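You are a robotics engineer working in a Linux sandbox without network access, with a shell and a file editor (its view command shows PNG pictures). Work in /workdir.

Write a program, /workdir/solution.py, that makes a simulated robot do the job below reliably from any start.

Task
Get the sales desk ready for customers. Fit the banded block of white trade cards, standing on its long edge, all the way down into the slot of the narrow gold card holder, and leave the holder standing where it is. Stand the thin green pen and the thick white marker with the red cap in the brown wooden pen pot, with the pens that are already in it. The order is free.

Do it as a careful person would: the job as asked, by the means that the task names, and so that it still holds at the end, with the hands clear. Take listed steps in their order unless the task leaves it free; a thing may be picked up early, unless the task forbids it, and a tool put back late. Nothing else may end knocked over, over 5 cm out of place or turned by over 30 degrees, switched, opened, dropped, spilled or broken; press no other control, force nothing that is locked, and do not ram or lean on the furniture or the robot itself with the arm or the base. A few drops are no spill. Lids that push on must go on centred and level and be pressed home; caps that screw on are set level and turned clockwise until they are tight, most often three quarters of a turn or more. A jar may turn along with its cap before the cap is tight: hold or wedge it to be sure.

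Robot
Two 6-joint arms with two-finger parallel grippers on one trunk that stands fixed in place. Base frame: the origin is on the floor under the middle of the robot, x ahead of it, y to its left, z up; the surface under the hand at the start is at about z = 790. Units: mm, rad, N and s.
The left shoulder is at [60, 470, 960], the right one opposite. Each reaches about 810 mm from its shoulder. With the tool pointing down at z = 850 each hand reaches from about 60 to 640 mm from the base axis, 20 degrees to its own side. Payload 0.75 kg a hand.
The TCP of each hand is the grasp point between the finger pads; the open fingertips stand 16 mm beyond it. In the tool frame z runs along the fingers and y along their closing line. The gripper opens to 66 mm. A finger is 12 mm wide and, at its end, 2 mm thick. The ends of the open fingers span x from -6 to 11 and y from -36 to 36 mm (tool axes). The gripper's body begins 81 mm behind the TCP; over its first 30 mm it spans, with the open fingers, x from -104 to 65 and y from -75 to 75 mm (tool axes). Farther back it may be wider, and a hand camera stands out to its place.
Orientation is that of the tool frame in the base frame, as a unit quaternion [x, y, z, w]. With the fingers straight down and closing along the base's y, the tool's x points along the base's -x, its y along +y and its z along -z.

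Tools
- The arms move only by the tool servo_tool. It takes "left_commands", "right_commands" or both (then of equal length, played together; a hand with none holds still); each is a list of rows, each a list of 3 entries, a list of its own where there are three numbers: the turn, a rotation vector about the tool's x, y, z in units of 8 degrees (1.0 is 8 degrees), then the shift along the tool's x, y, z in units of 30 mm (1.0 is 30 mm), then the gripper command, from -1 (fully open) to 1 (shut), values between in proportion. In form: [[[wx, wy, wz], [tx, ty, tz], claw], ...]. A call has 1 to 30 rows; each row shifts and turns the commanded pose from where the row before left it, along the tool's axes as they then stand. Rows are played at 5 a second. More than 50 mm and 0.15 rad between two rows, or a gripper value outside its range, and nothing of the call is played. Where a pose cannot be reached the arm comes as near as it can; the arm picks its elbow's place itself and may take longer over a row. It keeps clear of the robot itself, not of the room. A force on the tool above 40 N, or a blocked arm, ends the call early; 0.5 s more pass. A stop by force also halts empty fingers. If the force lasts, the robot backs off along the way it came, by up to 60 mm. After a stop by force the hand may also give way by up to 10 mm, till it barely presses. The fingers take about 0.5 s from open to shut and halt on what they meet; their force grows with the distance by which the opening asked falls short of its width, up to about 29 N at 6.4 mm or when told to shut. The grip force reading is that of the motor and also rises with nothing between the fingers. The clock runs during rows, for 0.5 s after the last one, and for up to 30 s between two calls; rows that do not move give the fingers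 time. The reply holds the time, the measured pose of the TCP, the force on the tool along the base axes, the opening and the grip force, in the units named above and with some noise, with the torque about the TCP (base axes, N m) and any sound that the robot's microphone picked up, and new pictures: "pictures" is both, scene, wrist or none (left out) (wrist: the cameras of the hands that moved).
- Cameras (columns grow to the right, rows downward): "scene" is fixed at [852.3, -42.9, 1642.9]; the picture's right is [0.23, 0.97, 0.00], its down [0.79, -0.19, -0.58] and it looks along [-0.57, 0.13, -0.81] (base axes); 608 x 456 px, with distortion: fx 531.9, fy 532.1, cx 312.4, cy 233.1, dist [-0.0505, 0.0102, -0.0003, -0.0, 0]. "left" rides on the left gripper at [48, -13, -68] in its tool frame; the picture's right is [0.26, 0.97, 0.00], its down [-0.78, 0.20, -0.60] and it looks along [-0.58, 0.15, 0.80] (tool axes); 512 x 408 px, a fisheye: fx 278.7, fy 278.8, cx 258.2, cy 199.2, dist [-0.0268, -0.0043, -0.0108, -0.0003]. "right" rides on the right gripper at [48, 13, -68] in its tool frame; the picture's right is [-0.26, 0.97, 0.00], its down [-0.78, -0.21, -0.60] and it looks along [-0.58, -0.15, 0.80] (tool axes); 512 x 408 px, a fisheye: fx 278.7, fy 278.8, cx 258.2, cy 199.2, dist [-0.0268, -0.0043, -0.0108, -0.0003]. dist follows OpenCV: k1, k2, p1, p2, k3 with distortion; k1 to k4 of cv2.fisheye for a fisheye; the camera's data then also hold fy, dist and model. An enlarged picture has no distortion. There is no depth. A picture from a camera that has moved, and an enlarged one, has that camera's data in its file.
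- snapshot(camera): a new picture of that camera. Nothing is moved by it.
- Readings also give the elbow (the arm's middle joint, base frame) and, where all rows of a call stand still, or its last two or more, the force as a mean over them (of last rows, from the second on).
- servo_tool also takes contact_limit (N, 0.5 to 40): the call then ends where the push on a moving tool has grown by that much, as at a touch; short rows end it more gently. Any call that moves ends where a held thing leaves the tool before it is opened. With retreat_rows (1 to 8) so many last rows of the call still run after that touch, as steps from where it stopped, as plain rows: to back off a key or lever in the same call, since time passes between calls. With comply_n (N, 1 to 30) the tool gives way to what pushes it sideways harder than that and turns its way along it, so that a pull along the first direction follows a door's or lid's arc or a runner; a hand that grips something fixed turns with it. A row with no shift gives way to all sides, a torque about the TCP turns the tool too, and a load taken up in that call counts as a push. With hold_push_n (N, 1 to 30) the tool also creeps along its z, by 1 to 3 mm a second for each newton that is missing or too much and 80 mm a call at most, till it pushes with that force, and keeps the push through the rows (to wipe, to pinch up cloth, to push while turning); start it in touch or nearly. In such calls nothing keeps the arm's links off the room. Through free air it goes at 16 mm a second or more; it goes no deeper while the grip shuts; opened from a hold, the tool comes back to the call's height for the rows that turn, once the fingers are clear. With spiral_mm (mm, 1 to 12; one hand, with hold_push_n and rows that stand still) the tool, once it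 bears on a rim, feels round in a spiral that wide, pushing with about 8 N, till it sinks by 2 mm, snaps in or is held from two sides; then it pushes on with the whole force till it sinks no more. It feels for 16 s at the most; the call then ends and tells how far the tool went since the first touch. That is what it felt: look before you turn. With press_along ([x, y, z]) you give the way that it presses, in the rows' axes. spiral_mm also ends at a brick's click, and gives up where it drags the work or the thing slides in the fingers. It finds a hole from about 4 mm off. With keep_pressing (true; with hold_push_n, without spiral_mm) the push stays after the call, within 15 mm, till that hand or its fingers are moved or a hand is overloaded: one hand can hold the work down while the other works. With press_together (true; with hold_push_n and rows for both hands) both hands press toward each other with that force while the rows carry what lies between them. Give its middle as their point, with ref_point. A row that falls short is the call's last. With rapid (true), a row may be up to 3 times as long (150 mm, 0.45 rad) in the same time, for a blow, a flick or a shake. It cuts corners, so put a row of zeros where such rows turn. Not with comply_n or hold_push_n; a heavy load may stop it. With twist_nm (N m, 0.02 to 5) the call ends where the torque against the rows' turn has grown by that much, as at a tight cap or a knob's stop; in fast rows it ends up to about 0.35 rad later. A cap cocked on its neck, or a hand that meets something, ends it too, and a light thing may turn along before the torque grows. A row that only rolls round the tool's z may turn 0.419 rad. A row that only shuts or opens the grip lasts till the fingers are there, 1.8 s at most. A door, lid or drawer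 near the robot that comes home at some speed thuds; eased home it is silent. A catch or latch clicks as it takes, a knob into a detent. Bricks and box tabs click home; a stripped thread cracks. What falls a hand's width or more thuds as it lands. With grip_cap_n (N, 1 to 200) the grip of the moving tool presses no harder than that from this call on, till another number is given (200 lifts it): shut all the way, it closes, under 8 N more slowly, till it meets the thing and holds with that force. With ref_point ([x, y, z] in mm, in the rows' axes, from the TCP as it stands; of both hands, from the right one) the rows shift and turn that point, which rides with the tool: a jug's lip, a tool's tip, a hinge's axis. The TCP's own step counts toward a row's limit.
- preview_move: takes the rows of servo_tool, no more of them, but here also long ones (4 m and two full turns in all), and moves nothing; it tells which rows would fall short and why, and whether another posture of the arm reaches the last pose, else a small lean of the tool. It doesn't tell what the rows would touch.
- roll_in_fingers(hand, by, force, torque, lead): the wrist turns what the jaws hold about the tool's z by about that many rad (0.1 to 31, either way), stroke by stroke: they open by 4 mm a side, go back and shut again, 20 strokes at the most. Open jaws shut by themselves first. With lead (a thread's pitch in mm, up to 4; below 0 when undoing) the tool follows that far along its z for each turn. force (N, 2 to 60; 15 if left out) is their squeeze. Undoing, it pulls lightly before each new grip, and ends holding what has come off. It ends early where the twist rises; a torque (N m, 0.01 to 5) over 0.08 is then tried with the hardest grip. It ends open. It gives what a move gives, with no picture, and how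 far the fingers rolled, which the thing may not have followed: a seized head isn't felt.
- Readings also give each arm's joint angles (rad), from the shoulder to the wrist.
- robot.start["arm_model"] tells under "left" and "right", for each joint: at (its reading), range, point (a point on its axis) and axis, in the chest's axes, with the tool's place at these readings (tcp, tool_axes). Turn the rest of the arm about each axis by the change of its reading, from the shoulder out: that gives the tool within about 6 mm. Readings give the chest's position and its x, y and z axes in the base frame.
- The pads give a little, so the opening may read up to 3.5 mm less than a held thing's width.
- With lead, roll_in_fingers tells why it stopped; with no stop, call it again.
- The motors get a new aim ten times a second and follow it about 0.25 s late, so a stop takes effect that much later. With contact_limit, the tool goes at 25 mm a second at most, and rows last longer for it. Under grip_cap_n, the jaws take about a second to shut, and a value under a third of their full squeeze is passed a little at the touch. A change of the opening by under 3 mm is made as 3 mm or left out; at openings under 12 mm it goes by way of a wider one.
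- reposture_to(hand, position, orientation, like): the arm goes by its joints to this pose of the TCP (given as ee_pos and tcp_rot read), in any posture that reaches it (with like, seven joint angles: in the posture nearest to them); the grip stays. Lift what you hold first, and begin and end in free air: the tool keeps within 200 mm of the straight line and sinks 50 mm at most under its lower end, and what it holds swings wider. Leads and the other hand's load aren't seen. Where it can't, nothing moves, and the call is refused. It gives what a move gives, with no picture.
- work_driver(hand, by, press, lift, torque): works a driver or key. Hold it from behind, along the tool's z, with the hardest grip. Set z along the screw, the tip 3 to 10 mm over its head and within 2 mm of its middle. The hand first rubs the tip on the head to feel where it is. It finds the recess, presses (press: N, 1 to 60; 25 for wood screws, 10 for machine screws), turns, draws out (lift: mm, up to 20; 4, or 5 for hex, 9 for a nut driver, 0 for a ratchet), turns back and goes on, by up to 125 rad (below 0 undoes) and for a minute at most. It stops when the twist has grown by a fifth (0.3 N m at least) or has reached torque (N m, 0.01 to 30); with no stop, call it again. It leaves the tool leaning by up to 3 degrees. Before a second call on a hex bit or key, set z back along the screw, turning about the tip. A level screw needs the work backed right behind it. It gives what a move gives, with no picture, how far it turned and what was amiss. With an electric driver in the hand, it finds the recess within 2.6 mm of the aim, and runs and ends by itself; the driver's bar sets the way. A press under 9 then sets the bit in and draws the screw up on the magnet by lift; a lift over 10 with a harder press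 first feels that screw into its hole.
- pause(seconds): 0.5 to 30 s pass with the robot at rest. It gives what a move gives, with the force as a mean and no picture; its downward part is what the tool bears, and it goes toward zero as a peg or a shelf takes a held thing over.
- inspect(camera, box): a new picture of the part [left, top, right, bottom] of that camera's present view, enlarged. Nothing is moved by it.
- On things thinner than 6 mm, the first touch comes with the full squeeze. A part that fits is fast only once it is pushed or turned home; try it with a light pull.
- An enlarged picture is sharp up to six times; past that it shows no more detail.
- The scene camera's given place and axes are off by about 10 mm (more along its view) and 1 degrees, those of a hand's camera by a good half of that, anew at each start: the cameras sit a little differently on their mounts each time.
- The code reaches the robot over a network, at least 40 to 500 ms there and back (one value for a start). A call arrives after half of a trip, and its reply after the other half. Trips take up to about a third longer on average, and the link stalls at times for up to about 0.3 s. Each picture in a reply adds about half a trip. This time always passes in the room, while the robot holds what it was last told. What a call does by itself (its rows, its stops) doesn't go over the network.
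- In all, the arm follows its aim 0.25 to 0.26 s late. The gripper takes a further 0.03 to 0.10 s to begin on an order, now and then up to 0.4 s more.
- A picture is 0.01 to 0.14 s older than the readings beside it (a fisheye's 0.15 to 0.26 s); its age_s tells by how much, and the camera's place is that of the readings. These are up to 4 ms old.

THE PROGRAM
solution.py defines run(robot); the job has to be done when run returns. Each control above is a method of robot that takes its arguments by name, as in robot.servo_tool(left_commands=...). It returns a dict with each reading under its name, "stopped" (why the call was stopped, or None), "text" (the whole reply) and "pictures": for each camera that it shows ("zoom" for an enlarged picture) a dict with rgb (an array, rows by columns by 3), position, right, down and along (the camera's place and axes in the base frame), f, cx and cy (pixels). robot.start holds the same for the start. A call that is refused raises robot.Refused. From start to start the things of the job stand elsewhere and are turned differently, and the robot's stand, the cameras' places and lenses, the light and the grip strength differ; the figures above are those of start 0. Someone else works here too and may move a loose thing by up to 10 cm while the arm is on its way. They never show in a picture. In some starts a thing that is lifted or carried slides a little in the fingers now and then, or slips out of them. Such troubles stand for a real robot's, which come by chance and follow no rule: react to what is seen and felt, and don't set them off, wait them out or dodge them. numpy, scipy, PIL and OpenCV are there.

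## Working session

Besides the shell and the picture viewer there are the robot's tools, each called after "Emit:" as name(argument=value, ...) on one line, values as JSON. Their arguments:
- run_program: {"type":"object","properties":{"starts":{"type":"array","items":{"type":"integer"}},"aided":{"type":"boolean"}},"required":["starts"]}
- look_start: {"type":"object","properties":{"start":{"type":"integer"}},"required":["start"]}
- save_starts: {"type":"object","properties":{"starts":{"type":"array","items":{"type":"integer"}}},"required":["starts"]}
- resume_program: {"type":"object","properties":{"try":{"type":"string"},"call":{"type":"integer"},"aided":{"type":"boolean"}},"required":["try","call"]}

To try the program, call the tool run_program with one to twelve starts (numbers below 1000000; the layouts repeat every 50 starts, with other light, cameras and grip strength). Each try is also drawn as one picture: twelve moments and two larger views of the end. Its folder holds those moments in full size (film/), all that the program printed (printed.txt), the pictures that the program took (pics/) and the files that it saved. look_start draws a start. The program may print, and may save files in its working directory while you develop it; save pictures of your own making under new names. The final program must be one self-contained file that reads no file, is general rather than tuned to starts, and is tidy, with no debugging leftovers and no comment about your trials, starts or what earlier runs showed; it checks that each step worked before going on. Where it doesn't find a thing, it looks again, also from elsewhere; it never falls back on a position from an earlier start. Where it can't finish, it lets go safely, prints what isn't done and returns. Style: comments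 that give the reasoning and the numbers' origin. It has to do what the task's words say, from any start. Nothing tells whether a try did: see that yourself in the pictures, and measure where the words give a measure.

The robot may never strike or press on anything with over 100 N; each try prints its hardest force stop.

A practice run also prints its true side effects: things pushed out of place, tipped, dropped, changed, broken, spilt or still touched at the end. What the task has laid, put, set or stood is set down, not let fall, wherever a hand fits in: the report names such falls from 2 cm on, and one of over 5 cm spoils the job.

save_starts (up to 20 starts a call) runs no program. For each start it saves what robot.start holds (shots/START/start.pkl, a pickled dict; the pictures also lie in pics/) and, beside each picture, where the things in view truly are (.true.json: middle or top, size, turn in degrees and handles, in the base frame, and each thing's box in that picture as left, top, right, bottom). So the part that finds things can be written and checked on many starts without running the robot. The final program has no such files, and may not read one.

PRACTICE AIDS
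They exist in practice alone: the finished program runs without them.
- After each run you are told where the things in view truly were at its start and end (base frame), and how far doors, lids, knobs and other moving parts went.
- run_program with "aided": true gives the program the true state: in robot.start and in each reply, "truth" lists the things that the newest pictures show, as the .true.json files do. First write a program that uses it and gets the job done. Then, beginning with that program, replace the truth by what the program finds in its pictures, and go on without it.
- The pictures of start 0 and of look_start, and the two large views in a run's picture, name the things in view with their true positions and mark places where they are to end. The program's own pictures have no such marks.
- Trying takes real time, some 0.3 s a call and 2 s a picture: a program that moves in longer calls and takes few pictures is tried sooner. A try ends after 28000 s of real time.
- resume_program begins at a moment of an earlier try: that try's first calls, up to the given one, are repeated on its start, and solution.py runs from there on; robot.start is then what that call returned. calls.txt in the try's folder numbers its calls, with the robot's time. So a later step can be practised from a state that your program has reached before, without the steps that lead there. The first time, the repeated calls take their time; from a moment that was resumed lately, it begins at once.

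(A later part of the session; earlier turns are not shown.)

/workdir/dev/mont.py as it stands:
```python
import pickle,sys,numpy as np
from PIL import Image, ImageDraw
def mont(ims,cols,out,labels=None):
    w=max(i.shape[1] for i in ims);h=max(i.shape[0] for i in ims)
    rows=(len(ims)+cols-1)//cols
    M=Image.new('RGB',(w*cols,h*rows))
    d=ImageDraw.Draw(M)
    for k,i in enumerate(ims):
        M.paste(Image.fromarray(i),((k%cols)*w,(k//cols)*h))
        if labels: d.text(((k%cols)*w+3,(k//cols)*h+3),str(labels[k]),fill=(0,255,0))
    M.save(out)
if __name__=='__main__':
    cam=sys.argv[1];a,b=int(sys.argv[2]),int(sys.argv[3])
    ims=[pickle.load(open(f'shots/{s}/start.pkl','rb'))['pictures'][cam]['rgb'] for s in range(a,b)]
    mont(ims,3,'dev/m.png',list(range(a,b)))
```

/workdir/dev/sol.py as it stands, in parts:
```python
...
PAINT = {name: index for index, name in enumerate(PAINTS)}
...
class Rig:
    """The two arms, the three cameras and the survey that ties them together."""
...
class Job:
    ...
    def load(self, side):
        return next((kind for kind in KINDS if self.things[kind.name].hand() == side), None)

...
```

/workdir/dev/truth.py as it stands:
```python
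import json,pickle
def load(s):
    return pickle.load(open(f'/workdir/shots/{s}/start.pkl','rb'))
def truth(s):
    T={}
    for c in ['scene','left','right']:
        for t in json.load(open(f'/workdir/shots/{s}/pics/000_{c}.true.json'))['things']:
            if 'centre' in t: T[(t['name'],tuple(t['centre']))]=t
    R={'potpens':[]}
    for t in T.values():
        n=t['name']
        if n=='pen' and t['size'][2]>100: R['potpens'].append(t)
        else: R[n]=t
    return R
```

View /workdir/dev/m.png

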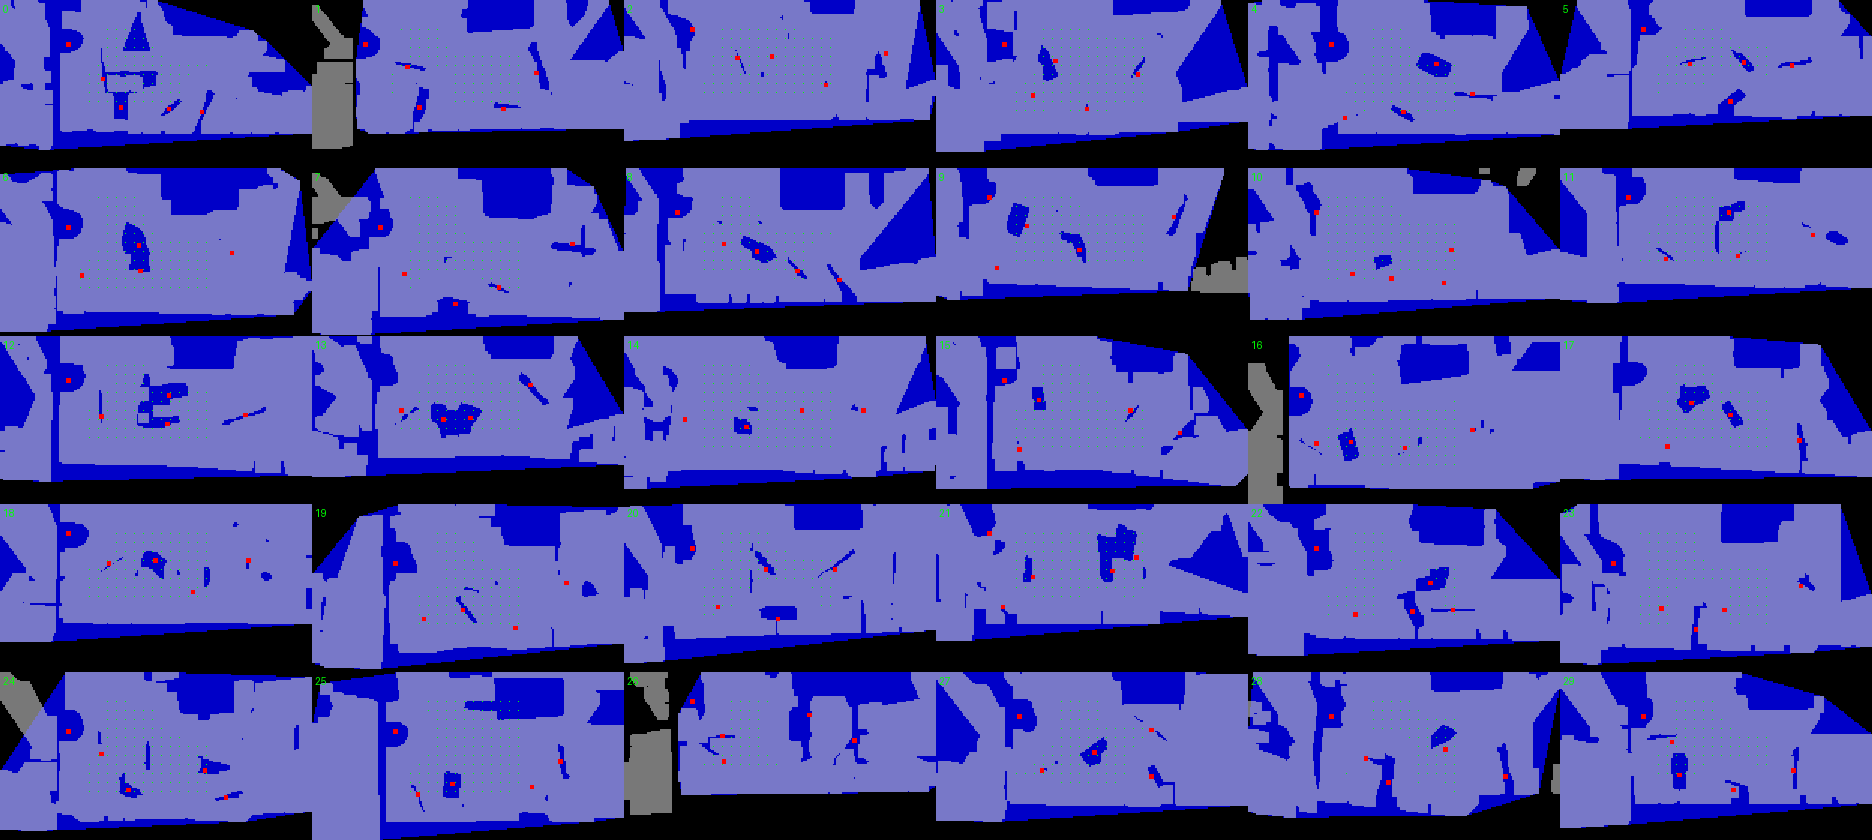

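```bash
cd /workdir; cat > dev/t24.py <<'E'
import sys,time;sys.path.insert(0,'/workdir/dev')
from sol import *
from truth import *
from mont import mont
class R:
    Refused=Exception
    def __init__(s,n): s.start=load(n)
ims=[]
for n in map(int,sys.argv[2:]):
    rig=Rig(R(n));v=rig.first_views['scene']
    c=[x for x in json.load(open(f'/workdir/shots/{n}/pics/000_scene.true.json'))['things'] if x['name']==sys.argv[1] and x['size'][2]<100][0]
    b=[v_ for k,v_ in c.items() if 'box' in k][0];x,y=int((b[0]+b[2])/2),int((b[1]+b[3])/2)
    cut=lambda a:cv2.resize(np.pad(a,((50,50),(50,50),(0,0)))[y+15:y+85,x+15:x+85],None,fx=4,fy=4,interpolation=cv2.INTER_NEAREST)
    k=[PAINT[p] for p in (('band','desk','white') if 'cards' in sys.argv[1] else ('dark','green','desk'))]
    ims+=[cut(v.rgb),cut((np.dstack(v.colours[k])*2.5).astype(np.uint8))]
mont(ims,6,'/workdir/dev/m.png',[str(i) for i in sys.argv[2:] for _ in (0,1)])
E
python3 dev/t24.py "banded trade cards" 1 17 21 26 29 6 9 20 22
```

```text
(no output)
```

View /workdir/dev/m.png

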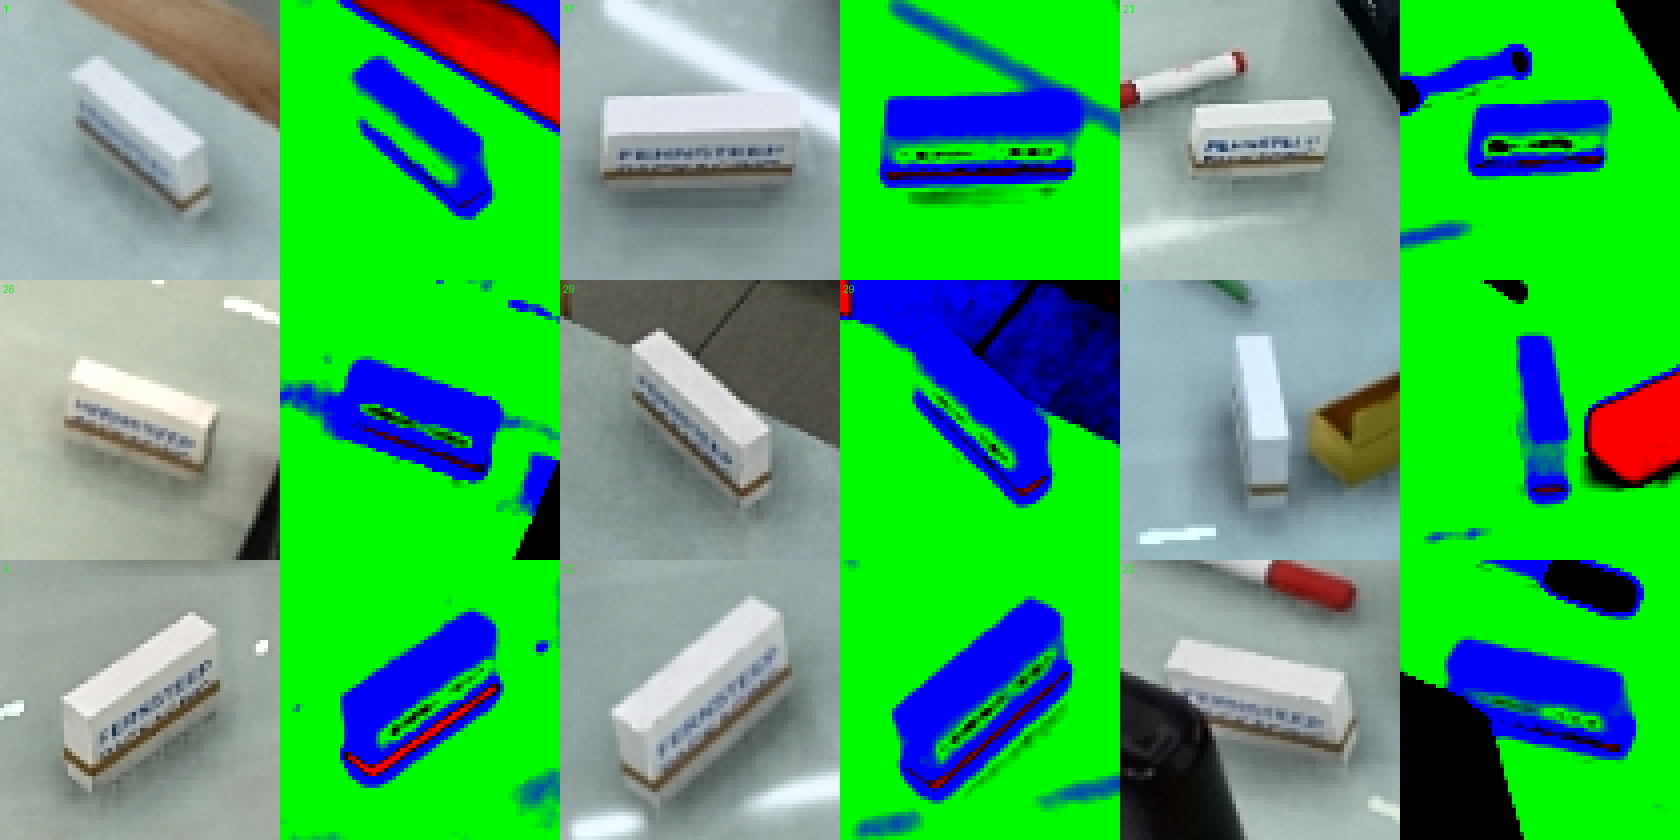

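```bash
cd /workdir; wc -l src/*.py; ls dev | head -80; ls runs
```

```text
   210 src/10_geometry.py
   150 src/20_shapes.py
   236 src/30_vision.py
   102 src/40_survey.py
   228 src/50_rig.py
   332 src/60_planner.py
   263 src/70_scout.py
   384 src/80_job.py
   100 src/dev_tail.py
    29 src/x_ident.py
  2034 total
D0.pkl
D8.pkl
__pycache__
base0.py
build.sh
ed.py
fake.py
fit0.py
m.png
m0.png
m1.png
m2.png
mf.py
mont.py
o1
o2
plot.py
sol.py
src_006
src_008
t1.py
t10.py
t11.py
t12.py
t13.py
t14.py
t15.py
t2.py
t20.py
t21.py
t22.py
t23.py
t24.py
t3.py
t4.py
t5.py
t6.py
t7.py
t8.py
t9.py
ti.py
ti2.py
tq.py
tr.py
tr2.py
truth.py
003_start0
004_start12
004_start14
004_start3
004_start9
005_start0
005_start22
006_start0
006_start3
007_start0
007_start1
007_start2
007_start3
007_start4
007_start5
008_start0
008_start1
008_start11
008_start2
008_start21
008_start26
008_start3
008_start4
008_start5
008_start6
008_start7
008_start9
```

```bash
cd /workdir; cat src/10_geometry.py src/20_shapes.py
```

```text
"""Get the sales desk ready: cards into their holder, pen and marker into the pen pot.

The things are found by colour templates and then measured by fitting their edges. All measurements
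go into one least-squares survey, which also yields the errors of the joint readings and of the camera
mounts, so that hands and things are known in one frame to a millimetre or two. Each thing is then
picked, measured again in the fingers, set down and checked. What one grasp can't bring to its place is
first put down where a better grasp, of either hand, can take it.

Units are mm and rad. A pose is a 4 x 4 matrix, in the base frame unless its name says otherwise.
"""
import itertools
from collections import namedtuple
from contextlib import suppress
from functools import cache

import cv2
import numpy as np
from scipy.linalg import block_diag
from scipy.ndimage import binary_fill_holes
from scipy.spatial import ConvexHull

DEG = np.pi / 180
DESK = 790.0  # height of the desk top, from the robot's description
SIDES = ("left", "right")
OTHER = {"left": "right", "right": "left"}


class Setback(Exception):
    """A step didn't work. The thing it concerns is looked for again and the step is planned anew."""


# ---------------------------------------------------------------------------------------------------
# Poses. Most helpers also take stacks of them.
# ---------------------------------------------------------------------------------------------------

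def shift(x=0.0, y=0.0, z=0.0):
    pose = np.zeros((*np.broadcast(x, y, z).shape, 4, 4)) + np.eye(4)
    pose[..., 0, 3], pose[..., 1, 3], pose[..., 2, 3] = x, y, z
    return pose


def turn(axis, angle):
    """The pose that turns about the x, y or z axis."""
    i, j = {"x": (1, 2), "y": (2, 0), "z": (0, 1)}[axis]
    pose = np.zeros((*np.shape(angle), 4, 4)) + np.eye(4)
    pose[..., i, i] = pose[..., j, j] = np.cos(angle)
    pose[..., j, i] = np.sin(angle)
    pose[..., i, j] = -pose[..., j, i]
    return pose


def twist(vector):
    """The pose made of a rotation vector and a shift."""
    pose = shift(*vector[3:])
    pose[:3, :3] = cv2.Rodrigues(np.asarray(vector[:3], float))[0]
    return pose


def untwist(pose):
    return np.r_[cv2.Rodrigues(np.ascontiguousarray(pose[:3, :3]))[0].ravel(), pose[:3, 3]]


def adjoint(pose):
    """Maps a small twist in the pose's own frame to the same motion in the base frame."""
    x, y, z = pose[:3, 3]
    result = np.zeros((6, 6))
    result[:3, :3] = result[3:, 3:] = pose[:3, :3]
    result[3:, :3] = np.array([[0, -z, y], [z, 0, -x], [-y, x, 0]]) @ pose[:3, :3]
    return result


def inverse(pose):
    result = pose.copy()
    result[..., :3, :3] = np.swapaxes(pose[..., :3, :3], -1, -2)
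    result[..., :3, 3] = -(result[..., :3, :3] @ pose[..., :3, 3:])[..., 0]
    return result


def apply(pose, points):
    points = np.asarray(points)
    origin = pose[..., :3, 3] if points.ndim == 1 else pose[..., None, :3, 3]
    return points @ np.swapaxes(pose[..., :3, :3], -1, -2) + origin


def planar(x, y, yaw):
    return shift(x, y) @ turn("z", yaw)


def apart(a, b):
    """Distance and angle between two poses."""
    step = untwist(inverse(a) @ b)
    return np.linalg.norm(step[3:]), np.linalg.norm(step[:3])


def line(a, b, step):
    """Poses from a (left out) to b, at most `step` mm and a matching angle apart."""
    whole = untwist(inverse(a) @ b)
    count = int(max(np.linalg.norm(whole[3:]), 250 * np.linalg.norm(whole[:3])) / step) + 1
    return np.array([a @ twist(whole * (k + 1) / count) for k in range(count)])


def unit(vectors):
    return vectors / (np.linalg.norm(vectors, axis=-1, keepdims=True) + 1e-12)


def wrap(angle):
    return (angle + np.pi) % (2 * np.pi) - np.pi


def ramp(value, zero, one):
    return np.clip((value - zero) / (one - zero), 0, 1)


def from_quaternion(quaternion, position):
    v, w = np.array(quaternion[:3], float), quaternion[3]
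    return twist(np.r_[unit(v) * 2 * np.arctan2(np.linalg.norm(v), w), position])


def to_quaternion(pose):
    vector = untwist(pose)[:3]
    half = np.linalg.norm(vector) / 2
    return [*(unit(vector) * np.sin(half)).tolist(), float(np.cos(half))]


def grid(*axes):
    return np.stack(np.meshgrid(*axes, indexing="ij"), -1).reshape(-1, len(axes)).astype(float)


def around(half_width, step):
    count = int(half_width / step + 1e-9)
    return np.arange(-count, count + 1) * step


def circle(step):
    return np.arange(0, 360, step) * DEG


class Chain:
    """Kinematics of one arm: base turn, shoulder, elbow, then a roll-pitch-roll wrist."""

    REAL = [0, 1, 3, 4, 5, 6]  # the third of the seven readings is a joint that doesn't move

    def __init__(self, side, start):
        model = start["arm_model"][side]
        points = np.array(model["point"])
        self.sign = np.sign(model["axis"][0][2])  # the arms are mirror images
        self.shoulder = points[1] + start["chest position"]
        upper = points[3] - points[1]
        self.upper = np.linalg.norm(upper)
        self.bend = np.arctan2(np.hypot(*upper[:2]), upper[2]) - model["at"][1]
        self.fore = np.linalg.norm(points[5] - points[3])
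        self.hand = np.linalg.norm(model["tcp"] - points[5])
        self.low, self.high = np.array(model["range"])[self.REAL].T

    def frames(self, joints):
        """Poses of the six joints and of the tool."""
        q = np.moveaxis(joints, -1, 0)
        base = shift(*self.shoulder) @ turn("z", self.sign * q[0])
        shoulder = base @ turn("y", q[1] + self.bend)
        elbow = shoulder @ shift(z=self.upper) @ turn("y", q[2] - self.bend)
        fore = elbow @ turn("z", self.sign * q[3])
        wrist = fore @ shift(z=self.fore) @ turn("y", q[4])
        roll = wrist @ turn("z", self.sign * q[5])
        return base, shoulder, elbow, fore, wrist, roll, roll @ shift(z=self.hand)

    def tool(self, joints):
        return self.frames(joints)[-1]

    def screws(self, frames):
        """One column per joint: the twist of the hand for a unit turn of that joint."""
        return np.array([adjoint(frame)[:, 1] if joint in (1, 2, 4) else adjoint(frame)[:, 2] * self.sign
                         for joint, frame in enumerate(frames[:6])]).T

    def solve(self, poses):
        """The two elbow-up postures for each tool pose, and how awkward each is (inf where it can't be had)."""
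        wrist = poses[..., :3, 3] - poses[..., :3, 2] * self.hand - self.shoulder
        reach = np.linalg.norm(wrist, axis=-1)
        heading = np.arctan2(wrist[..., 1], wrist[..., 0])
        slope = np.arctan2(np.hypot(wrist[..., 0], wrist[..., 1]), wrist[..., 2])
        excess = self.upper ** 2 - self.fore ** 2
        upper = slope - np.arccos(np.clip((reach ** 2 + excess) / (2 * self.upper * reach), -1, 1))
        fore = slope + np.arccos(np.clip((reach ** 2 - excess) / (2 * self.fore * reach), -1, 1))
        m = turn("y", -fore) @ turn("z", -heading) @ poses
        postures = np.stack([np.stack([self.sign * heading, upper - self.bend, fore - upper + self.bend,
                                       self.sign * np.arctan2(flip * m[..., 1, 2], flip * m[..., 0, 2]),
                                       flip * np.arccos(np.clip(m[..., 2, 2], -1, 1)),
                                       self.sign * np.arctan2(flip * m[..., 2, 1], -flip * m[..., 2, 0])], -1)
                             for flip in (1, -1)], -2)
        # A stretched elbow, a straight wrist and a joint near its stop leave no room for corrections.
        spare = (self.upper + self.fore - reach)[..., None]
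        room = np.minimum(postures - self.low, self.high - postures).min(-1)
        cost = 3 * ramp(spare, 35, 4) ** 2 + 3 * ramp(room, 0.35, 0.05) ** 2
        cost += 5 * ramp(abs(postures[..., 4]), 0.5, 0.15) ** 2 + 0.35 * abs(postures[..., 3])
        return postures, np.where((spare > 2) & (room > 0.03), cost, np.inf)

    def nearest(self, pose, joints):
        postures, _ = self.solve(pose)
        return postures[abs(postures - joints).sum(1).argmin()]

    def loads(self, joints):
        """Rough gravity torque (N m) on each joint, from three lumps of under a kilogram each."""
        frames = self.frames(joints)
        screws, torques = self.screws(frames), np.zeros(6)
        for last, mass, point in ((1, 0.8, [0, 0, 0.7 * self.upper]), (2, 0.9, [0, 0, 0.5 * self.fore]),
                                  (5, 0.9, [-15, 0, 0.45 * self.hand])):
            x, y, _ = apply(frames[last], point)
            torques[:last + 1] -= 9.81e-3 * mass * (screws[5] + screws[0] * y - screws[1] * x)[:last + 1]
        return torques


# ---------------------------------------------------------------------------------------------------
# Shapes. The sizes were measured on enlarged pictures of the things.
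# ---------------------------------------------------------------------------------------------------

PAINTS = ("gold", "band", "white", "red", "green", "brown", "dark", "any", "desk")
PAINT = {name: index for index, name in enumerate(PAINTS)}
MISS = PAINT["desk"]  # a ray that misses a shape is expected to see the desk


def box(x, y, z):
    return grid(x, y, z)


def rod(axis, start, end, radius, end_radius=None, sides=12):
    """Corners of a cylinder or cone along the x or z axis."""
    angles = (np.arange(sides) + 0.5) * 2 * np.pi / sides
    ring = np.c_[np.cos(angles), np.sin(angles)] * 2 / (1 + np.cos(np.pi / sides))
    ends = ((start, radius), (end, end_radius or radius))
    corners = np.vstack([np.c_[ring * r, np.full(sides, at)] for at, r in ends])
    return corners if axis == "z" else corners[:, [2, 0, 1]]


def finger(side, gap, length):
    """Corners of the last `length` mm of a finger, which tapers to a 10 x 1.4 mm tip 16 mm past the TCP."""
    corners = [(x, side * (gap / 2 + y), 16 - d) for d in (0, length)
               for x in (-2 - 0.32 * d, 8 + 0.21 * d) for y in (0.3 + 0.076 * d, 1.7 + 0.4 * d)]
    return np.array(corners)


class Solid:
    """A union of painted convex parts that can be ray-cast."""

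    def __init__(self, parts):
        self.parts, self.paints = parts, np.array([PAINT[paint] for _, paint in parts])
        self.hulls = [ConvexHull(corners) for corners, _ in parts]
        self.planes = [np.unique(hull.equations.round(5), axis=0) for hull in self.hulls]

    def cast(self, eye, points):
        """Rays from `eye` through `points`: depth of the first hit (1 = at the point), its paint and normal."""
        ways = points - eye
        depth, paint = np.full(len(ways), np.inf), np.full(len(ways), MISS)
        normal = np.zeros_like(ways)
        for planes, part_paint in zip(self.planes, self.paints):
            closing = ways @ planes[:, :3].T
            closing[closing == 0] = 1e-12
            crossing = -(planes[:, :3] @ eye + planes[:, 3]) / closing
            entries = np.where(closing < 0, crossing, -np.inf)
            entry = entries.max(1)
            hit = (entry > 0) & (entry < np.where(closing > 0, crossing, np.inf).min(1)) & (entry < depth)
            depth[hit], paint[hit] = entry[hit], part_paint
            normal[hit] = planes[entries[hit].argmax(1), :3]
        return depth, paint, normal


class Shape(Solid):
    """A solid that can be looked for: it has colour templates and sample points on its edges."""

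    def __init__(self, parts, key, halo, spacing=3.0, round_about=None):
        super().__init__(parts)
        self.key, self.round_about = PAINT[key], round_about  # the axis (0 to 2) that a round thing turns about
        self.corners = np.vstack([corners for corners, _ in parts])
        self.low, self.high = self.corners.min(0), self.corners.max(0)
        self.middle = (self.low + self.high) / 2
        self.radius = np.linalg.norm(self.corners - self.middle, axis=1).max()
        edges = [edge for hull in self.hulls for edge in self._edge_samples(hull, spacing)]
        self.edge_points, self.edge_ways, self.edge_faces = (np.array(column) for column in zip(*edges))

        # Template rays aim at points spread through each part and a halo around it.
        random = np.random.default_rng(0)
        spans = [(corners.min(0) - halo, corners.max(0) + halo) for corners, _ in parts]
        shares = np.array([np.prod(np.sort(high - low)[1:]) ** 0.7 for low, high in spans])
        counts = (shares / shares.sum() * 520).astype(int)
        self.targets = np.vstack([random.uniform(*span, (count, 3)) for span, count in zip(spans, counts)])
        self.target_paints = np.repeat(self.paints, counts)
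        self.templates = {}

    @staticmethod
    def _edge_samples(hull, spacing):
        samples = []
        for face, neighbours in enumerate(hull.neighbors):
            for corner, other in enumerate(neighbours):
                normals = hull.equations[[face, other], :3]
                if face < other and normals[0] @ normals[1] < 0.999:
                    a, b = hull.points[np.delete(hull.simplices[face], corner)]
                    count = max(1, int(np.linalg.norm(b - a) / spacing))
                    samples += [(a + (b - a) * (k + 0.5) / count, unit(b - a), normals) for k in range(count)]
        return samples

    def template(self, eye):
        """Points, colour-map layers and weights that score how well a picture shows the shape from `eye`."""
        distance = np.linalg.norm(eye - self.middle)
        key = (*np.round((eye - self.middle) / distance * 9).astype(int), round(np.log(distance) * 5))
        if key not in self.templates:
            depth, paint, _ = self.cast(eye, self.targets)
            hit = paint != MISS
            points = eye + (self.targets - eye) * np.where(hit, depth, 1)[:, None]
            counts = np.bincount(paint, minlength=len(PAINTS))
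            counts[[MISS, PAINT["any"]]] = 0
            # Each paint counts by the root of its area, so that a narrow band or cap still has a say.
            weights = np.where(counts > 0, np.maximum(counts, 4) ** -0.5, 0)[paint]
            weights /= max(weights.sum(), 1e-9)
            weights[~hit] = 1 / max((~hit).sum(), 1)
            self.templates[key] = points, np.where(hit, paint, self.target_paints + len(PAINTS)), weights
        return self.templates[key]

    def edges(self, eye):
        """Edge samples that show from `eye`: points, directions, sideways steps, paints on either side."""
        sight = self.edge_points - eye
        facing = np.einsum("nkj,nj->nk", self.edge_faces, sight)
        sharp = (self.edge_faces[:, 0] * self.edge_faces[:, 1]).sum(1) < 0.6
        keep = (facing.prod(1) < 0) | (sharp & (facing.min(1) < 0))
        points, ways, sight = self.edge_points[keep], self.edge_ways[keep], sight[keep]
        distance = np.linalg.norm(sight, axis=1)
        across = unit(np.cross(ways, sight))
        (depth_a, paint_a, normal_a), (depth_b, paint_b, normal_b) = (
            self.cast(eye, points + across * step) for step in (-0.4, 0.4))
        uncovered = (self.cast(eye, points)[0] - 1) * distance > -0.2
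        step = abs(np.minimum(depth_a, 9) - np.minimum(depth_b, 9)) * distance > 5
        real = (paint_a != paint_b) | step | ((normal_a * normal_b).sum(1) < 0.6)
        keep = uncovered & real & (np.minimum(paint_a, paint_b) < PAINT["any"])
        return points[keep], ways[keep], across[keep], np.c_[paint_a, paint_b][keep]


# The holder is an open box with a taller plate on its +y wall. Origin: the middle of its underside.
HOLDER_FLOOR, HOLDER_RIM, HOLDER_TOP = 3.0, 30.0, 54.5
HOLDER_PARTS = [box((-52.5, 52.5), (-20, -17.8), (0, HOLDER_RIM)), box((-52.5, 52.5), (17.8, 20), (0, HOLDER_RIM)),
                box((-52.5, -50.3), (-20, 20), (0, HOLDER_RIM)), box((50.3, 52.5), (-20, 20), (0, HOLDER_RIM)),
                box((-52, 52), (17.4, 20), (HOLDER_RIM, HOLDER_TOP)), box((-52.5, 52.5), (-20, 20), (0, HOLDER_FLOOR))]
# The pot's origin is the middle of its underside, too.
POT_FLOOR, POT_RIM, POT_INSIDE, POT_OUTSIDE = 6.0, 115.0, 40.0, 48.0
# The cards and the two pens have their origin in their middle and their length along x.
SHAPES = {
    "holder": Shape([(part, "gold") for part in HOLDER_PARTS], "gold", 6),
    "pot": Shape([(rod("z", 0, POT_RIM, 45.7, sides=24), "brown"), (rod("z", 0, 10, POT_OUTSIDE, sides=24), "brown"),
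                  (rod("z", POT_RIM - 1, POT_RIM + 0.05, POT_INSIDE, sides=24), "any")], "brown", 7, 5, 2),
    "cards": Shape([(box((-45, 45), (-10, 10), (-27, 27)), "white"),
                    (box((-45.3, 45.3), (-10.3, 10.3), (-15.5, -7.5)), "band")], "white", 6),
    "pen": Shape([(rod("x", -71, -62, 1.8), "any"), (rod("x", -62, -59, 3.5, 5), "green"),
                  (rod("x", -59, 19.5, 5), "green"), (rod("x", 19.5, 53, 4.7), "dark"),
                  (rod("x", 53, 71, 3.7, 0.5), "any")], "green", 5, 3, 0),
    "marker": Shape([(rod("x", -67.5, -59, 8.5), "red"), (rod("x", -59, 19.5, 8.5), "white"),
                     (rod("x", 19.5, 22, 8.7), "any"), (rod("x", 22, 63, 9), "red"),
                     (rod("x", 63, 67.5, 9, 7), "red")], "red", 6, 3, 0),
}
# The monitor's origin is under its middle; its screen faces -x.
MONITOR = Shape([(box((-18, 18), (-275, 275), (65, 410)), "dark"), (box((-80, 80), (-110, 110), (0, 35)), "dark")],
                "dark", 30, 20)
FINGERS = Shape([(finger(side, 66, 40), "dark") for side in (-1, 1)], "dark", 4, 1.0)
```

```bash
cd /workdir; cat src/30_vision.py src/40_survey.py
```

```text
# ---------------------------------------------------------------------------------------------------
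# Pictures
# ---------------------------------------------------------------------------------------------------

# A shape's pose in a camera, with the share and the number of its edge samples that agree with it.
Fit = namedtuple("Fit", "pose bias information share count")


def sample(image, pixels):
    pixels = pixels.astype(np.float32)
    return cv2.remap(image, pixels[..., 0], pixels[..., 1], cv2.INTER_LINEAR, borderMode=cv2.BORDER_REPLICATE)


class View:
    """One picture with its lens and with the stances that the arms had when it was taken."""

    def __init__(self, source, picture, stances):
        self.source, self.lens, self.stances, self.rgb = source, picture, stances, picture["rgb"]
        self.size = np.array(self.rgb.shape[1::-1])
        self.colours = self.layers = self.contrast = None

    def pixels(self, points):
        """Project points given in the camera's frame, by OpenCV's lens models."""
        lens, model = self.lens, self.lens.get("model")
        x, y, z = np.moveaxis(points, -1, 0)
        if model == "fisheye":
            radius = np.hypot(x, y) + 1e-9
            angle = np.minimum(np.arctan2(radius, z), 1.45)
            scale = angle * np.polyval([*lens["dist"][::-1], 1], angle ** 2) / radius
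        else:
            scale = 1 / np.maximum(z, 1e-3)
            if model == "radial":
                square = np.minimum((x * x + y * y) * scale ** 2, 1.5)
                scale = scale * np.polyval([lens["dist"][4], lens["dist"][1], lens["dist"][0], 1], square)
        return np.stack([lens["f"] * x * scale + lens["cx"], lens.get("fy", lens["f"]) * y * scale + lens["cy"]], -1)

    def shows(self, pixels, border=0):
        return ((pixels >= border) & (pixels <= self.size - 1 - border)).all(-1)

    def desk_colour(self, camera, known):
        """The desk's colour in this picture. With `known` from this camera, only similar pixels count."""
        spots = grid(np.arange(300, 700, 5), np.arange(-450, 350, 5), [DESK])
        pixels = self.pixels(apply(inverse(camera), spots))
        pixels = pixels[self.shows(pixels)].astype(int)
        values = self.rgb[pixels[:, 1], pixels[:, 0]].astype(float)
        values = values[(values.min(1) > 80) & (values.min(1) > 0.72 * values.max(1))]
        if known is not None:
            ratio = np.log(values / known)
            values = values[(abs(ratio[:, 0] - ratio[:, 1]) < 0.04) & (abs(ratio[:, 1] - ratio[:, 2]) < 0.05)]
        if len(values) >= 30:
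            return np.median(values, axis=0)
        return known if known is not None else np.array([175.0, 190.0, 185.0])  # pale grey-green glass

    def classify(self, desk):
        """Rate each pixel for each paint. Colours are taken relative to the desk, which cancels the light."""
        rgb, desk = self.rgb.astype(np.float32), desk.astype(np.float32)
        logs = np.log((cv2.GaussianBlur(rgb, (0, 0), 0.7) + 10) / (desk + 10))
        light, warm, yellow = logs.max(2), logs[..., 0] - logs[..., 1], logs[..., 1] - logs[..., 2]
        bright, grey = ramp(light, -0.65, -0.45), ramp(abs(yellow), 0.16, 0.10)
        # White paper is 7 to 10 % redder than the greenish desk, less so where the picture burns out.
        lit = np.minimum(desk * 1.25, 255) + 10
        redder = float(np.clip(np.log(lit[1] / lit[0]), 0.04, 0.09))
        paper = ramp(warm, 0.3 * redder, 0.7 * redder)
        ochre = ramp(warm, 0.0, 0.08) * ramp(warm, 1.15, 0.95)
        maps = {
            "gold": ochre * ramp(yellow, 0.25, 0.5) * ramp(light, -1.7, -1.3),
            "band": ochre * ramp(warm, 0.1, 0.2) * ramp(yellow, 0.1, 0.3) * ramp(light, -1.3, -0.9),
            "white": bright * ramp(yellow, 0.16, 0.10) * paper * ramp(warm, 0.28, 0.2),
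            "red": ramp(warm, 0.45, 0.8) * ramp(yellow / np.maximum(warm, 0.1), 0.5, 0.3) * ramp(light, -1.6, -1.2),
            "green": ramp(warm, -0.12, -0.3) * ramp(yellow, 0.05, 0.2),
            "brown": ramp(warm, 0.14, 0.28) * ramp(yellow, -0.05, 0.05) * ramp(light, -0.3, -0.55)
            * ramp(yellow, 1.0, 0.75),
            "dark": ramp(light, -0.75, -1.1) * ramp(abs(warm - 0.05), 0.4, 0.25) * ramp(abs(yellow), 0.4, 0.25),
            "any": np.zeros_like(light),
            "desk": bright * grey * (1 - paper) * ramp(warm, -0.14, -0.08),
        }
        # The pot's flanks are so dark that they have hardly any colour.
        maps["brown"] = np.maximum(maps["brown"], 0.55 * ramp(light, -0.6, -0.9) * ramp(warm, -0.2, -0.1)
                                   * ramp(yellow, -0.35, -0.25))
        self.colours = np.stack([(100 * maps[name]).astype(np.uint8) for name in PAINTS])  # in per cent
        # Inside a template the right paint counts for it and bare desk against it. Anything else may be
        # in front of the thing and counts little. In the halo, the thing's paint counts against it.
        blue = ramp(yellow, -0.15, -0.35) * ramp(warm, 0.05, -0.1)
        maps["white"] = np.maximum(maps["white"], 0.7 * blue)  # the cards' print
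        inside = [(100 * maps[name] - (1 - maps[name]) * (15 + 85 * maps["desk"])).astype(np.int8) for name in PAINTS]
        self.layers = np.pad([*inside, *-self.colours.astype(np.int8)], ((0, 0), (1, 1), (1, 1)))
        red, green, blue = np.moveaxis(rgb * (180 / desk), 2, 0)
        self.contrast = np.dstack([(red + green + blue) / 3, 2 * (red - green), green - blue])

    def paint(self, index, pixels):
        return sample(self.colours[index], pixels) / np.float32(100)

    def rate(self, points, layers):
        """How well the picture suits each of a template's points (in the camera's frame), from -1 to 1."""
        pixels = np.clip(self.pixels(points) + 1.5, 0, self.size + 1).astype(int)
        return self.layers[layers, pixels[..., 1], pixels[..., 0]] / np.float32(100)

    def match(self, shape, plane, rest, spots, yaw, template=None):
        """Template scores (1 = perfect) of a shape at `spots` of a plane, whose pose in the camera is given."""
        pose = plane @ planar(*spots.mean(0), yaw) @ rest
        points, layers, weights = template or shape.template(inverse(pose)[:3, 3])
        moves = (spots - spots.mean(0)) @ plane[:3, :2].T
        return self.rate(apply(pose, points).astype(np.float32) + moves[:, None].astype(np.float32), layers) @ weights

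    def search(self, shape, plane, rest, spots, yaws, step, count, template=None):
        """The best few distinct (score, x, y, yaw) of a shape on a plane, polished to about a millimetre."""
        distance = np.linalg.norm(apply(plane, [*spots.mean(0), 0]))
        tiles = np.floor(spots / max(15, 0.09 * distance))
        found = []
        for tile in np.unique(tiles, axis=0):
            group = spots[(tiles == tile).all(1)]
            for yaw in yaws:
                scores = self.match(shape, plane, rest, group, yaw, template)
                found.append((scores.max(), *group[scores.argmax()], yaw))
        seeds = []
        for seed in sorted(found, reverse=True)[:150]:
            if len(seeds) < count and all(np.hypot(seed[1] - s[1], seed[2] - s[2]) > 25
                                          or abs(wrap(seed[3] - s[3])) > 40 * DEG for s in seeds):
                seeds.append(seed)
        polished = []
        for best in seeds:
            for scale in (1, 0.6, 0.35, 0.2):
                group = grid(around(2, 1), around(2, 1)) * step * scale * 0.6 + best[1:3]
                tries = []
                for yaw in best[3] + (around(2, 1) * 4 * DEG * scale if len(yaws) > 1 else np.zeros(1)):
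                    scores = self.match(shape, plane, rest, group, yaw, template)
                    tries.append((scores.max(), *group[scores.argmax()], yaw))
                best = max(tries)
            polished.append(best)
        return sorted(polished, reverse=True)

    def likely(self, shape, plane, rest, spots):
        """Those spots near which the picture has some of the shape's main colour."""
        middles = apply(plane, np.c_[spots, np.zeros(len(spots))] + apply(rest, shape.middle) * [0, 0, 1])
        pixels = self.pixels(middles)
        away = cv2.distanceTransform(1 - cv2.erode((self.colours[shape.key] > 60).astype(np.uint8),
                                                   np.ones((2, 2), np.uint8)), cv2.DIST_L2, 3)
        near = np.clip(pixels, 0, self.size - 1)
        gap = away[near[:, 1].astype(int), near[:, 0].astype(int)] + np.linalg.norm(pixels - near, axis=1)
        return spots[gap * np.linalg.norm(middles, axis=1) / self.lens["f"] < 0.42 * shape.radius]

    def find_edges(self, shape, pose, window, hidden):
        """Look for each model edge within `window` mm: by paint while that is wide, by contrast at the end."""
        points, ways, across, paints = shape.edges(inverse(pose)[:3, 3])
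        seen = apply(pose, points)
        pixels = self.pixels(seen)
        keep = self.shows(pixels, 4) & (seen[:, 2] > 30)
        if hidden is not None:
            keep &= ~hidden(seen)
        if keep.sum() < 12:
            return None
        points, ways, across, paints, seen, pixels = (a[keep] for a in (points, ways, across, paints, seen, pixels))
        along = unit(self.pixels(apply(pose, points + 0.2 * ways)) - pixels)
        sideways = self.pixels(apply(pose, points + 0.2 * across)) - pixels
        normal = along[:, ::-1] * [1, -1]
        scale = (sideways * normal).sum(1) / 0.2  # pixels per mm
        normal, scale = normal * np.sign(scale)[:, None], np.maximum(abs(scale), 0.05)
        pitch = np.maximum(window * scale, 2.0) / 12
        offsets = np.arange(-12, 13) * pitch[:, None]
        line = pixels[:, None] + offsets[..., None] * normal[:, None]

        def paint_at(side, distance):
            spots = line + (2 * side - 1) * distance[:, None, None] * normal[:, None]
            values = np.zeros(offsets.shape, np.float32)
            for paint in np.unique(paints):
                rows = paints == paint
                signs = rows[:, side].astype(np.float32) - (rows[:, 1 - side] & ~rows[:, side])
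                values += self.paint(paint, spots) * signs[:, None]
            return values

        near = np.maximum(1.5 * pitch, 2.0)
        before, after = paint_at(0, near), paint_at(1, near)
        own = np.where(paints == MISS, 0, 1)
        backed = np.maximum(before * own[:, :1], after * own[:, 1:])
        outline = paints[:, :1] != paints[:, 1:]
        if window > 1.3:
            strength = (before + after) * (backed > 0.3) * outline
            enough = 0.5
        else:
            steps = sum(sample(self.contrast, line + (k * along + normal)[:, None])
                        - sample(self.contrast, line + (k * along - normal)[:, None]) for k in (-2, -1, 0, 1, 2))
            # An outline has its paint on one side only, a crease on both: that keeps close edges apart.
            fitting = np.where(outline, ramp(before + after, 0.1, 0.8), ramp(before + after, 1.2, 1.8))
            strength = np.linalg.norm(steps, axis=2) / 5 * (0.05 + 0.95 * fitting)
            strength *= backed.max(1, keepdims=True) > 0.3
            enough = 6
        best = (strength * np.exp(-0.5 * (np.arange(-12, 13) / 12) ** 2)).argmax(1)
        rows = np.arange(len(best))
        top = strength[rows, best]
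        # The edge lies in the middle of the hill around the best response.
        hill = np.maximum(strength - 0.7 * top[:, None], 0) * (abs(np.arange(25) - best[:, None]) <= 4)
        offset = (hill * offsets).sum(1) / (hill.sum(1) + 1e-9)
        good = (top > enough) & (best > 0) & (best < 24)
        # Faint creases, and samples with no trace of the thing or of the desk (they lie behind something),
        # aren't held against the fit.
        due = outline[:, 0] & (paints != PAINT["any"]).all(1)
        due &= np.maximum(backed.max(1), self.paint(MISS, line).min(1)) > 0.3
        return (points[good], (pixels + offset[:, None] * normal)[good], normal[good], scale[good]), (due | good).sum()

    def fit(self, shape, pose, spread, hidden=None, first=5.0):
        """Fit a shape's pose in the camera to its edges, from a guess that is good to `spread` (six sigmas).

        `hidden` tells which points in the camera's frame the robot covers. `first` is the widest window.
        """
        guess, prior = pose, np.diag(np.asarray(spread, float) ** -2)
        windows = [w for w in (14, 10, 7, 5, 3.5, 2.5, 1.7) if w <= first] + [1.2, 1.0, 0.9]
        for window in windows:
            result = self.find_edges(shape, pose, window, hidden)
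            if result is None or len(result[0][0]) < 10:
                if window > 1.3 and result is not None:
                    continue
                return None
            (points, pixels, normals, scale), expected = result
            sigma = np.maximum(0.25 * window, 0.5 / scale)
            for _ in range(3):
                seen = apply(pose, points)
                at = self.pixels(seen)
                misses = ((at - pixels) * normals).sum(1) / scale
                slopes = np.stack([((self.pixels(seen + 0.05 * pose[:3, k]) - at) * normals).sum(1)
                                   for k in range(3)], 1) / (0.05 * scale[:, None])
                jacobian = np.c_[np.cross(points, slopes), slopes]
                # Neighbouring samples err alike: all of them together count as about 40 measurements.
                weights = min(1, 40 / len(points)) / (sigma ** 2 + misses ** 2)
                information = jacobian.T @ (jacobian * weights[:, None])
                pull = jacobian.T @ (weights * misses) + prior @ untwist(inverse(guess) @ pose)
                pose = pose @ twist(-np.linalg.solve(information + prior, pull))
        agreeing = (abs(misses) < np.maximum(0.5, 1.0 / scale)).sum()
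        # The survey has its own prior, so the pull of this one is taken out of the result again.
        bias = np.linalg.solve(information + 0.05 * prior, -prior @ untwist(inverse(guess) @ pose))
        if shape.round_about is not None:
            information[shape.round_about] = information[:, shape.round_about] = 0
        return Fit(pose, bias, information, agreeing / expected, agreeing)




# ---------------------------------------------------------------------------------------------------
# The survey: one least-squares estimate of all that the readings and the camera data get wrong
# ---------------------------------------------------------------------------------------------------

# A pose known up to a small twist (its block of unknowns), in the room or riding on the hand of `side`.
Frame = namedtuple("Frame", "guess block side")
# An arm's joint readings, and the block of unknowns for the play that its joints have in this posture.
Stance = namedtuple("Stance", "joints play")
Sighting = namedtuple("Sighting", "camera thing stances fit weight")


def spread(degrees, millimetres):
    """Six sigmas, for the turns about and the shifts along a frame's axes."""
    return np.r_[np.broadcast_to(degrees, 3) * DEG, np.broadcast_to(millimetres, 3)]


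class Survey:
    def __init__(self, chains):
        self.chains, self.sightings = chains, []
        self.values, self.sigmas, self.covariance = np.zeros(0), np.zeros(0), np.zeros((0, 0))
        # Six joints that each err by 1.5 degrees give the 2 to 6 degrees that the hand is said to be off.
        self.offsets = {side: self.block(np.full(6, 1.5 * DEG)) for side in SIDES}
        # The links also bend under their weight; the light wrist bends more per N m than the shoulder.
        self.sags = {side: self.block(np.array([0.01, 0.05, 0.05, 0.3, 0.3, 0.3]) * DEG) for side in SIDES}

    def block(self, sigmas):
        start = len(self.values)
        self.values, self.sigmas = np.r_[self.values, np.zeros(len(sigmas))], np.r_[self.sigmas, sigmas]
        self.covariance = block_diag(self.covariance, np.diag(np.square(sigmas)))
        return slice(start, len(self.values))

    def frame(self, guess, sigmas, side=None):
        return Frame(guess, self.block(sigmas), side)

    def play(self):
        return self.block(np.array([0.08, 0.08, 0.08, 0.25, 0.2, 0.5]) * DEG)

    def error(self, side, joints, play=None):
        """What has to be added to the joint readings to get the true angles."""
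        error = self.values[self.offsets[side]] + self.values[self.sags[side]] * self.chains[side].loads(joints)
        return error if play is None else error + self.values[play]

    def local(self, frame):
        return frame.guess @ twist(self.values[frame.block])

    def locate(self, frame, stances):
        """A frame's pose, and the twist by which each unknown moves it."""
        pose, slopes = self.local(frame), np.zeros((6, len(self.values)))
        if frame.side:
            chain, (joints, play) = self.chains[frame.side], stances[frame.side]
            frames = chain.frames(joints + self.error(frame.side, joints, play))
            slopes[:, self.offsets[frame.side]] = slopes[:, play] = chain.screws(frames)
            slopes[:, self.sags[frame.side]] = slopes[:, play] * chain.loads(joints)
            pose = frames[-1] @ pose
        slopes[:, frame.block] = adjoint(pose)
        return pose, slopes

    def relate(self, camera, thing, stances):
        """A thing's pose in a camera, and the twist, in the thing's axes, by which each unknown changes it."""
        (eye, eye_slopes), (pose, slopes) = self.locate(camera, stances), self.locate(thing, stances)
        return inverse(eye) @ pose, adjoint(inverse(pose)) @ (slopes - eye_slopes)

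    def expect(self, camera, thing, stances):
        """A thing's pose in a camera, with its six sigmas."""
        pose, slopes = self.relate(camera, thing, stances)
        return pose, np.sqrt(np.diag(slopes @ self.covariance @ slopes.T))

    def residual(self, sighting):
        pose, slopes = self.relate(sighting.camera, sighting.thing, sighting.stances)
        return untwist(inverse(sighting.fit.pose) @ pose) + sighting.fit.bias, slopes

    def sighting(self, camera, thing, stances, fit):
        # The shapes are good to about 0.3 mm and 0.3 degrees, and their size (hence the range) to 0.6 %.
        eye = inverse(fit.pose)[:3, 3]
        noise = np.diag(spread(0.3, 0.3) ** 2)
        noise[3:, 3:] += np.outer(eye, eye) * 0.006 ** 2
        weight = np.linalg.solve(np.eye(6) + fit.information @ noise, fit.information)
        return Sighting(camera, thing, stances, fit, weight)

    def surprise(self, sighting):
        """The squared distance, in sigmas, of a sighting from what the survey expects."""
        miss, slopes = self.residual(sighting)
        doubt = np.eye(6) + sighting.weight @ slopes @ self.covariance @ slopes.T
        return miss @ np.linalg.solve(doubt, sighting.weight @ miss)

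    def add(self, sighting):
        """Take a sighting in by Gauss-Newton steps. Those that disagree with the rest then count less."""
        self.sightings.append(sighting)
        for step in range(3):
            rows, weighted, misses = [], [], []
            for each in self.sightings:
                miss, slopes = self.residual(each)
                trust = 1 if step == 0 and each is sighting else 1 / (1 + (miss @ each.weight @ miss / 25) ** 2)
                rows.append(slopes * self.sigmas)
                weighted.append(trust * each.weight @ rows[-1])
                misses.append(miss)
            weighted = np.vstack(weighted)
            scaled = np.linalg.inv(np.vstack(rows).T @ weighted + np.eye(len(self.values)))
            self.values -= self.sigmas * (scaled @ (weighted.T @ np.concatenate(misses) + self.values / self.sigmas))
        self.covariance = scaled * np.outer(self.sigmas, self.sigmas)
```

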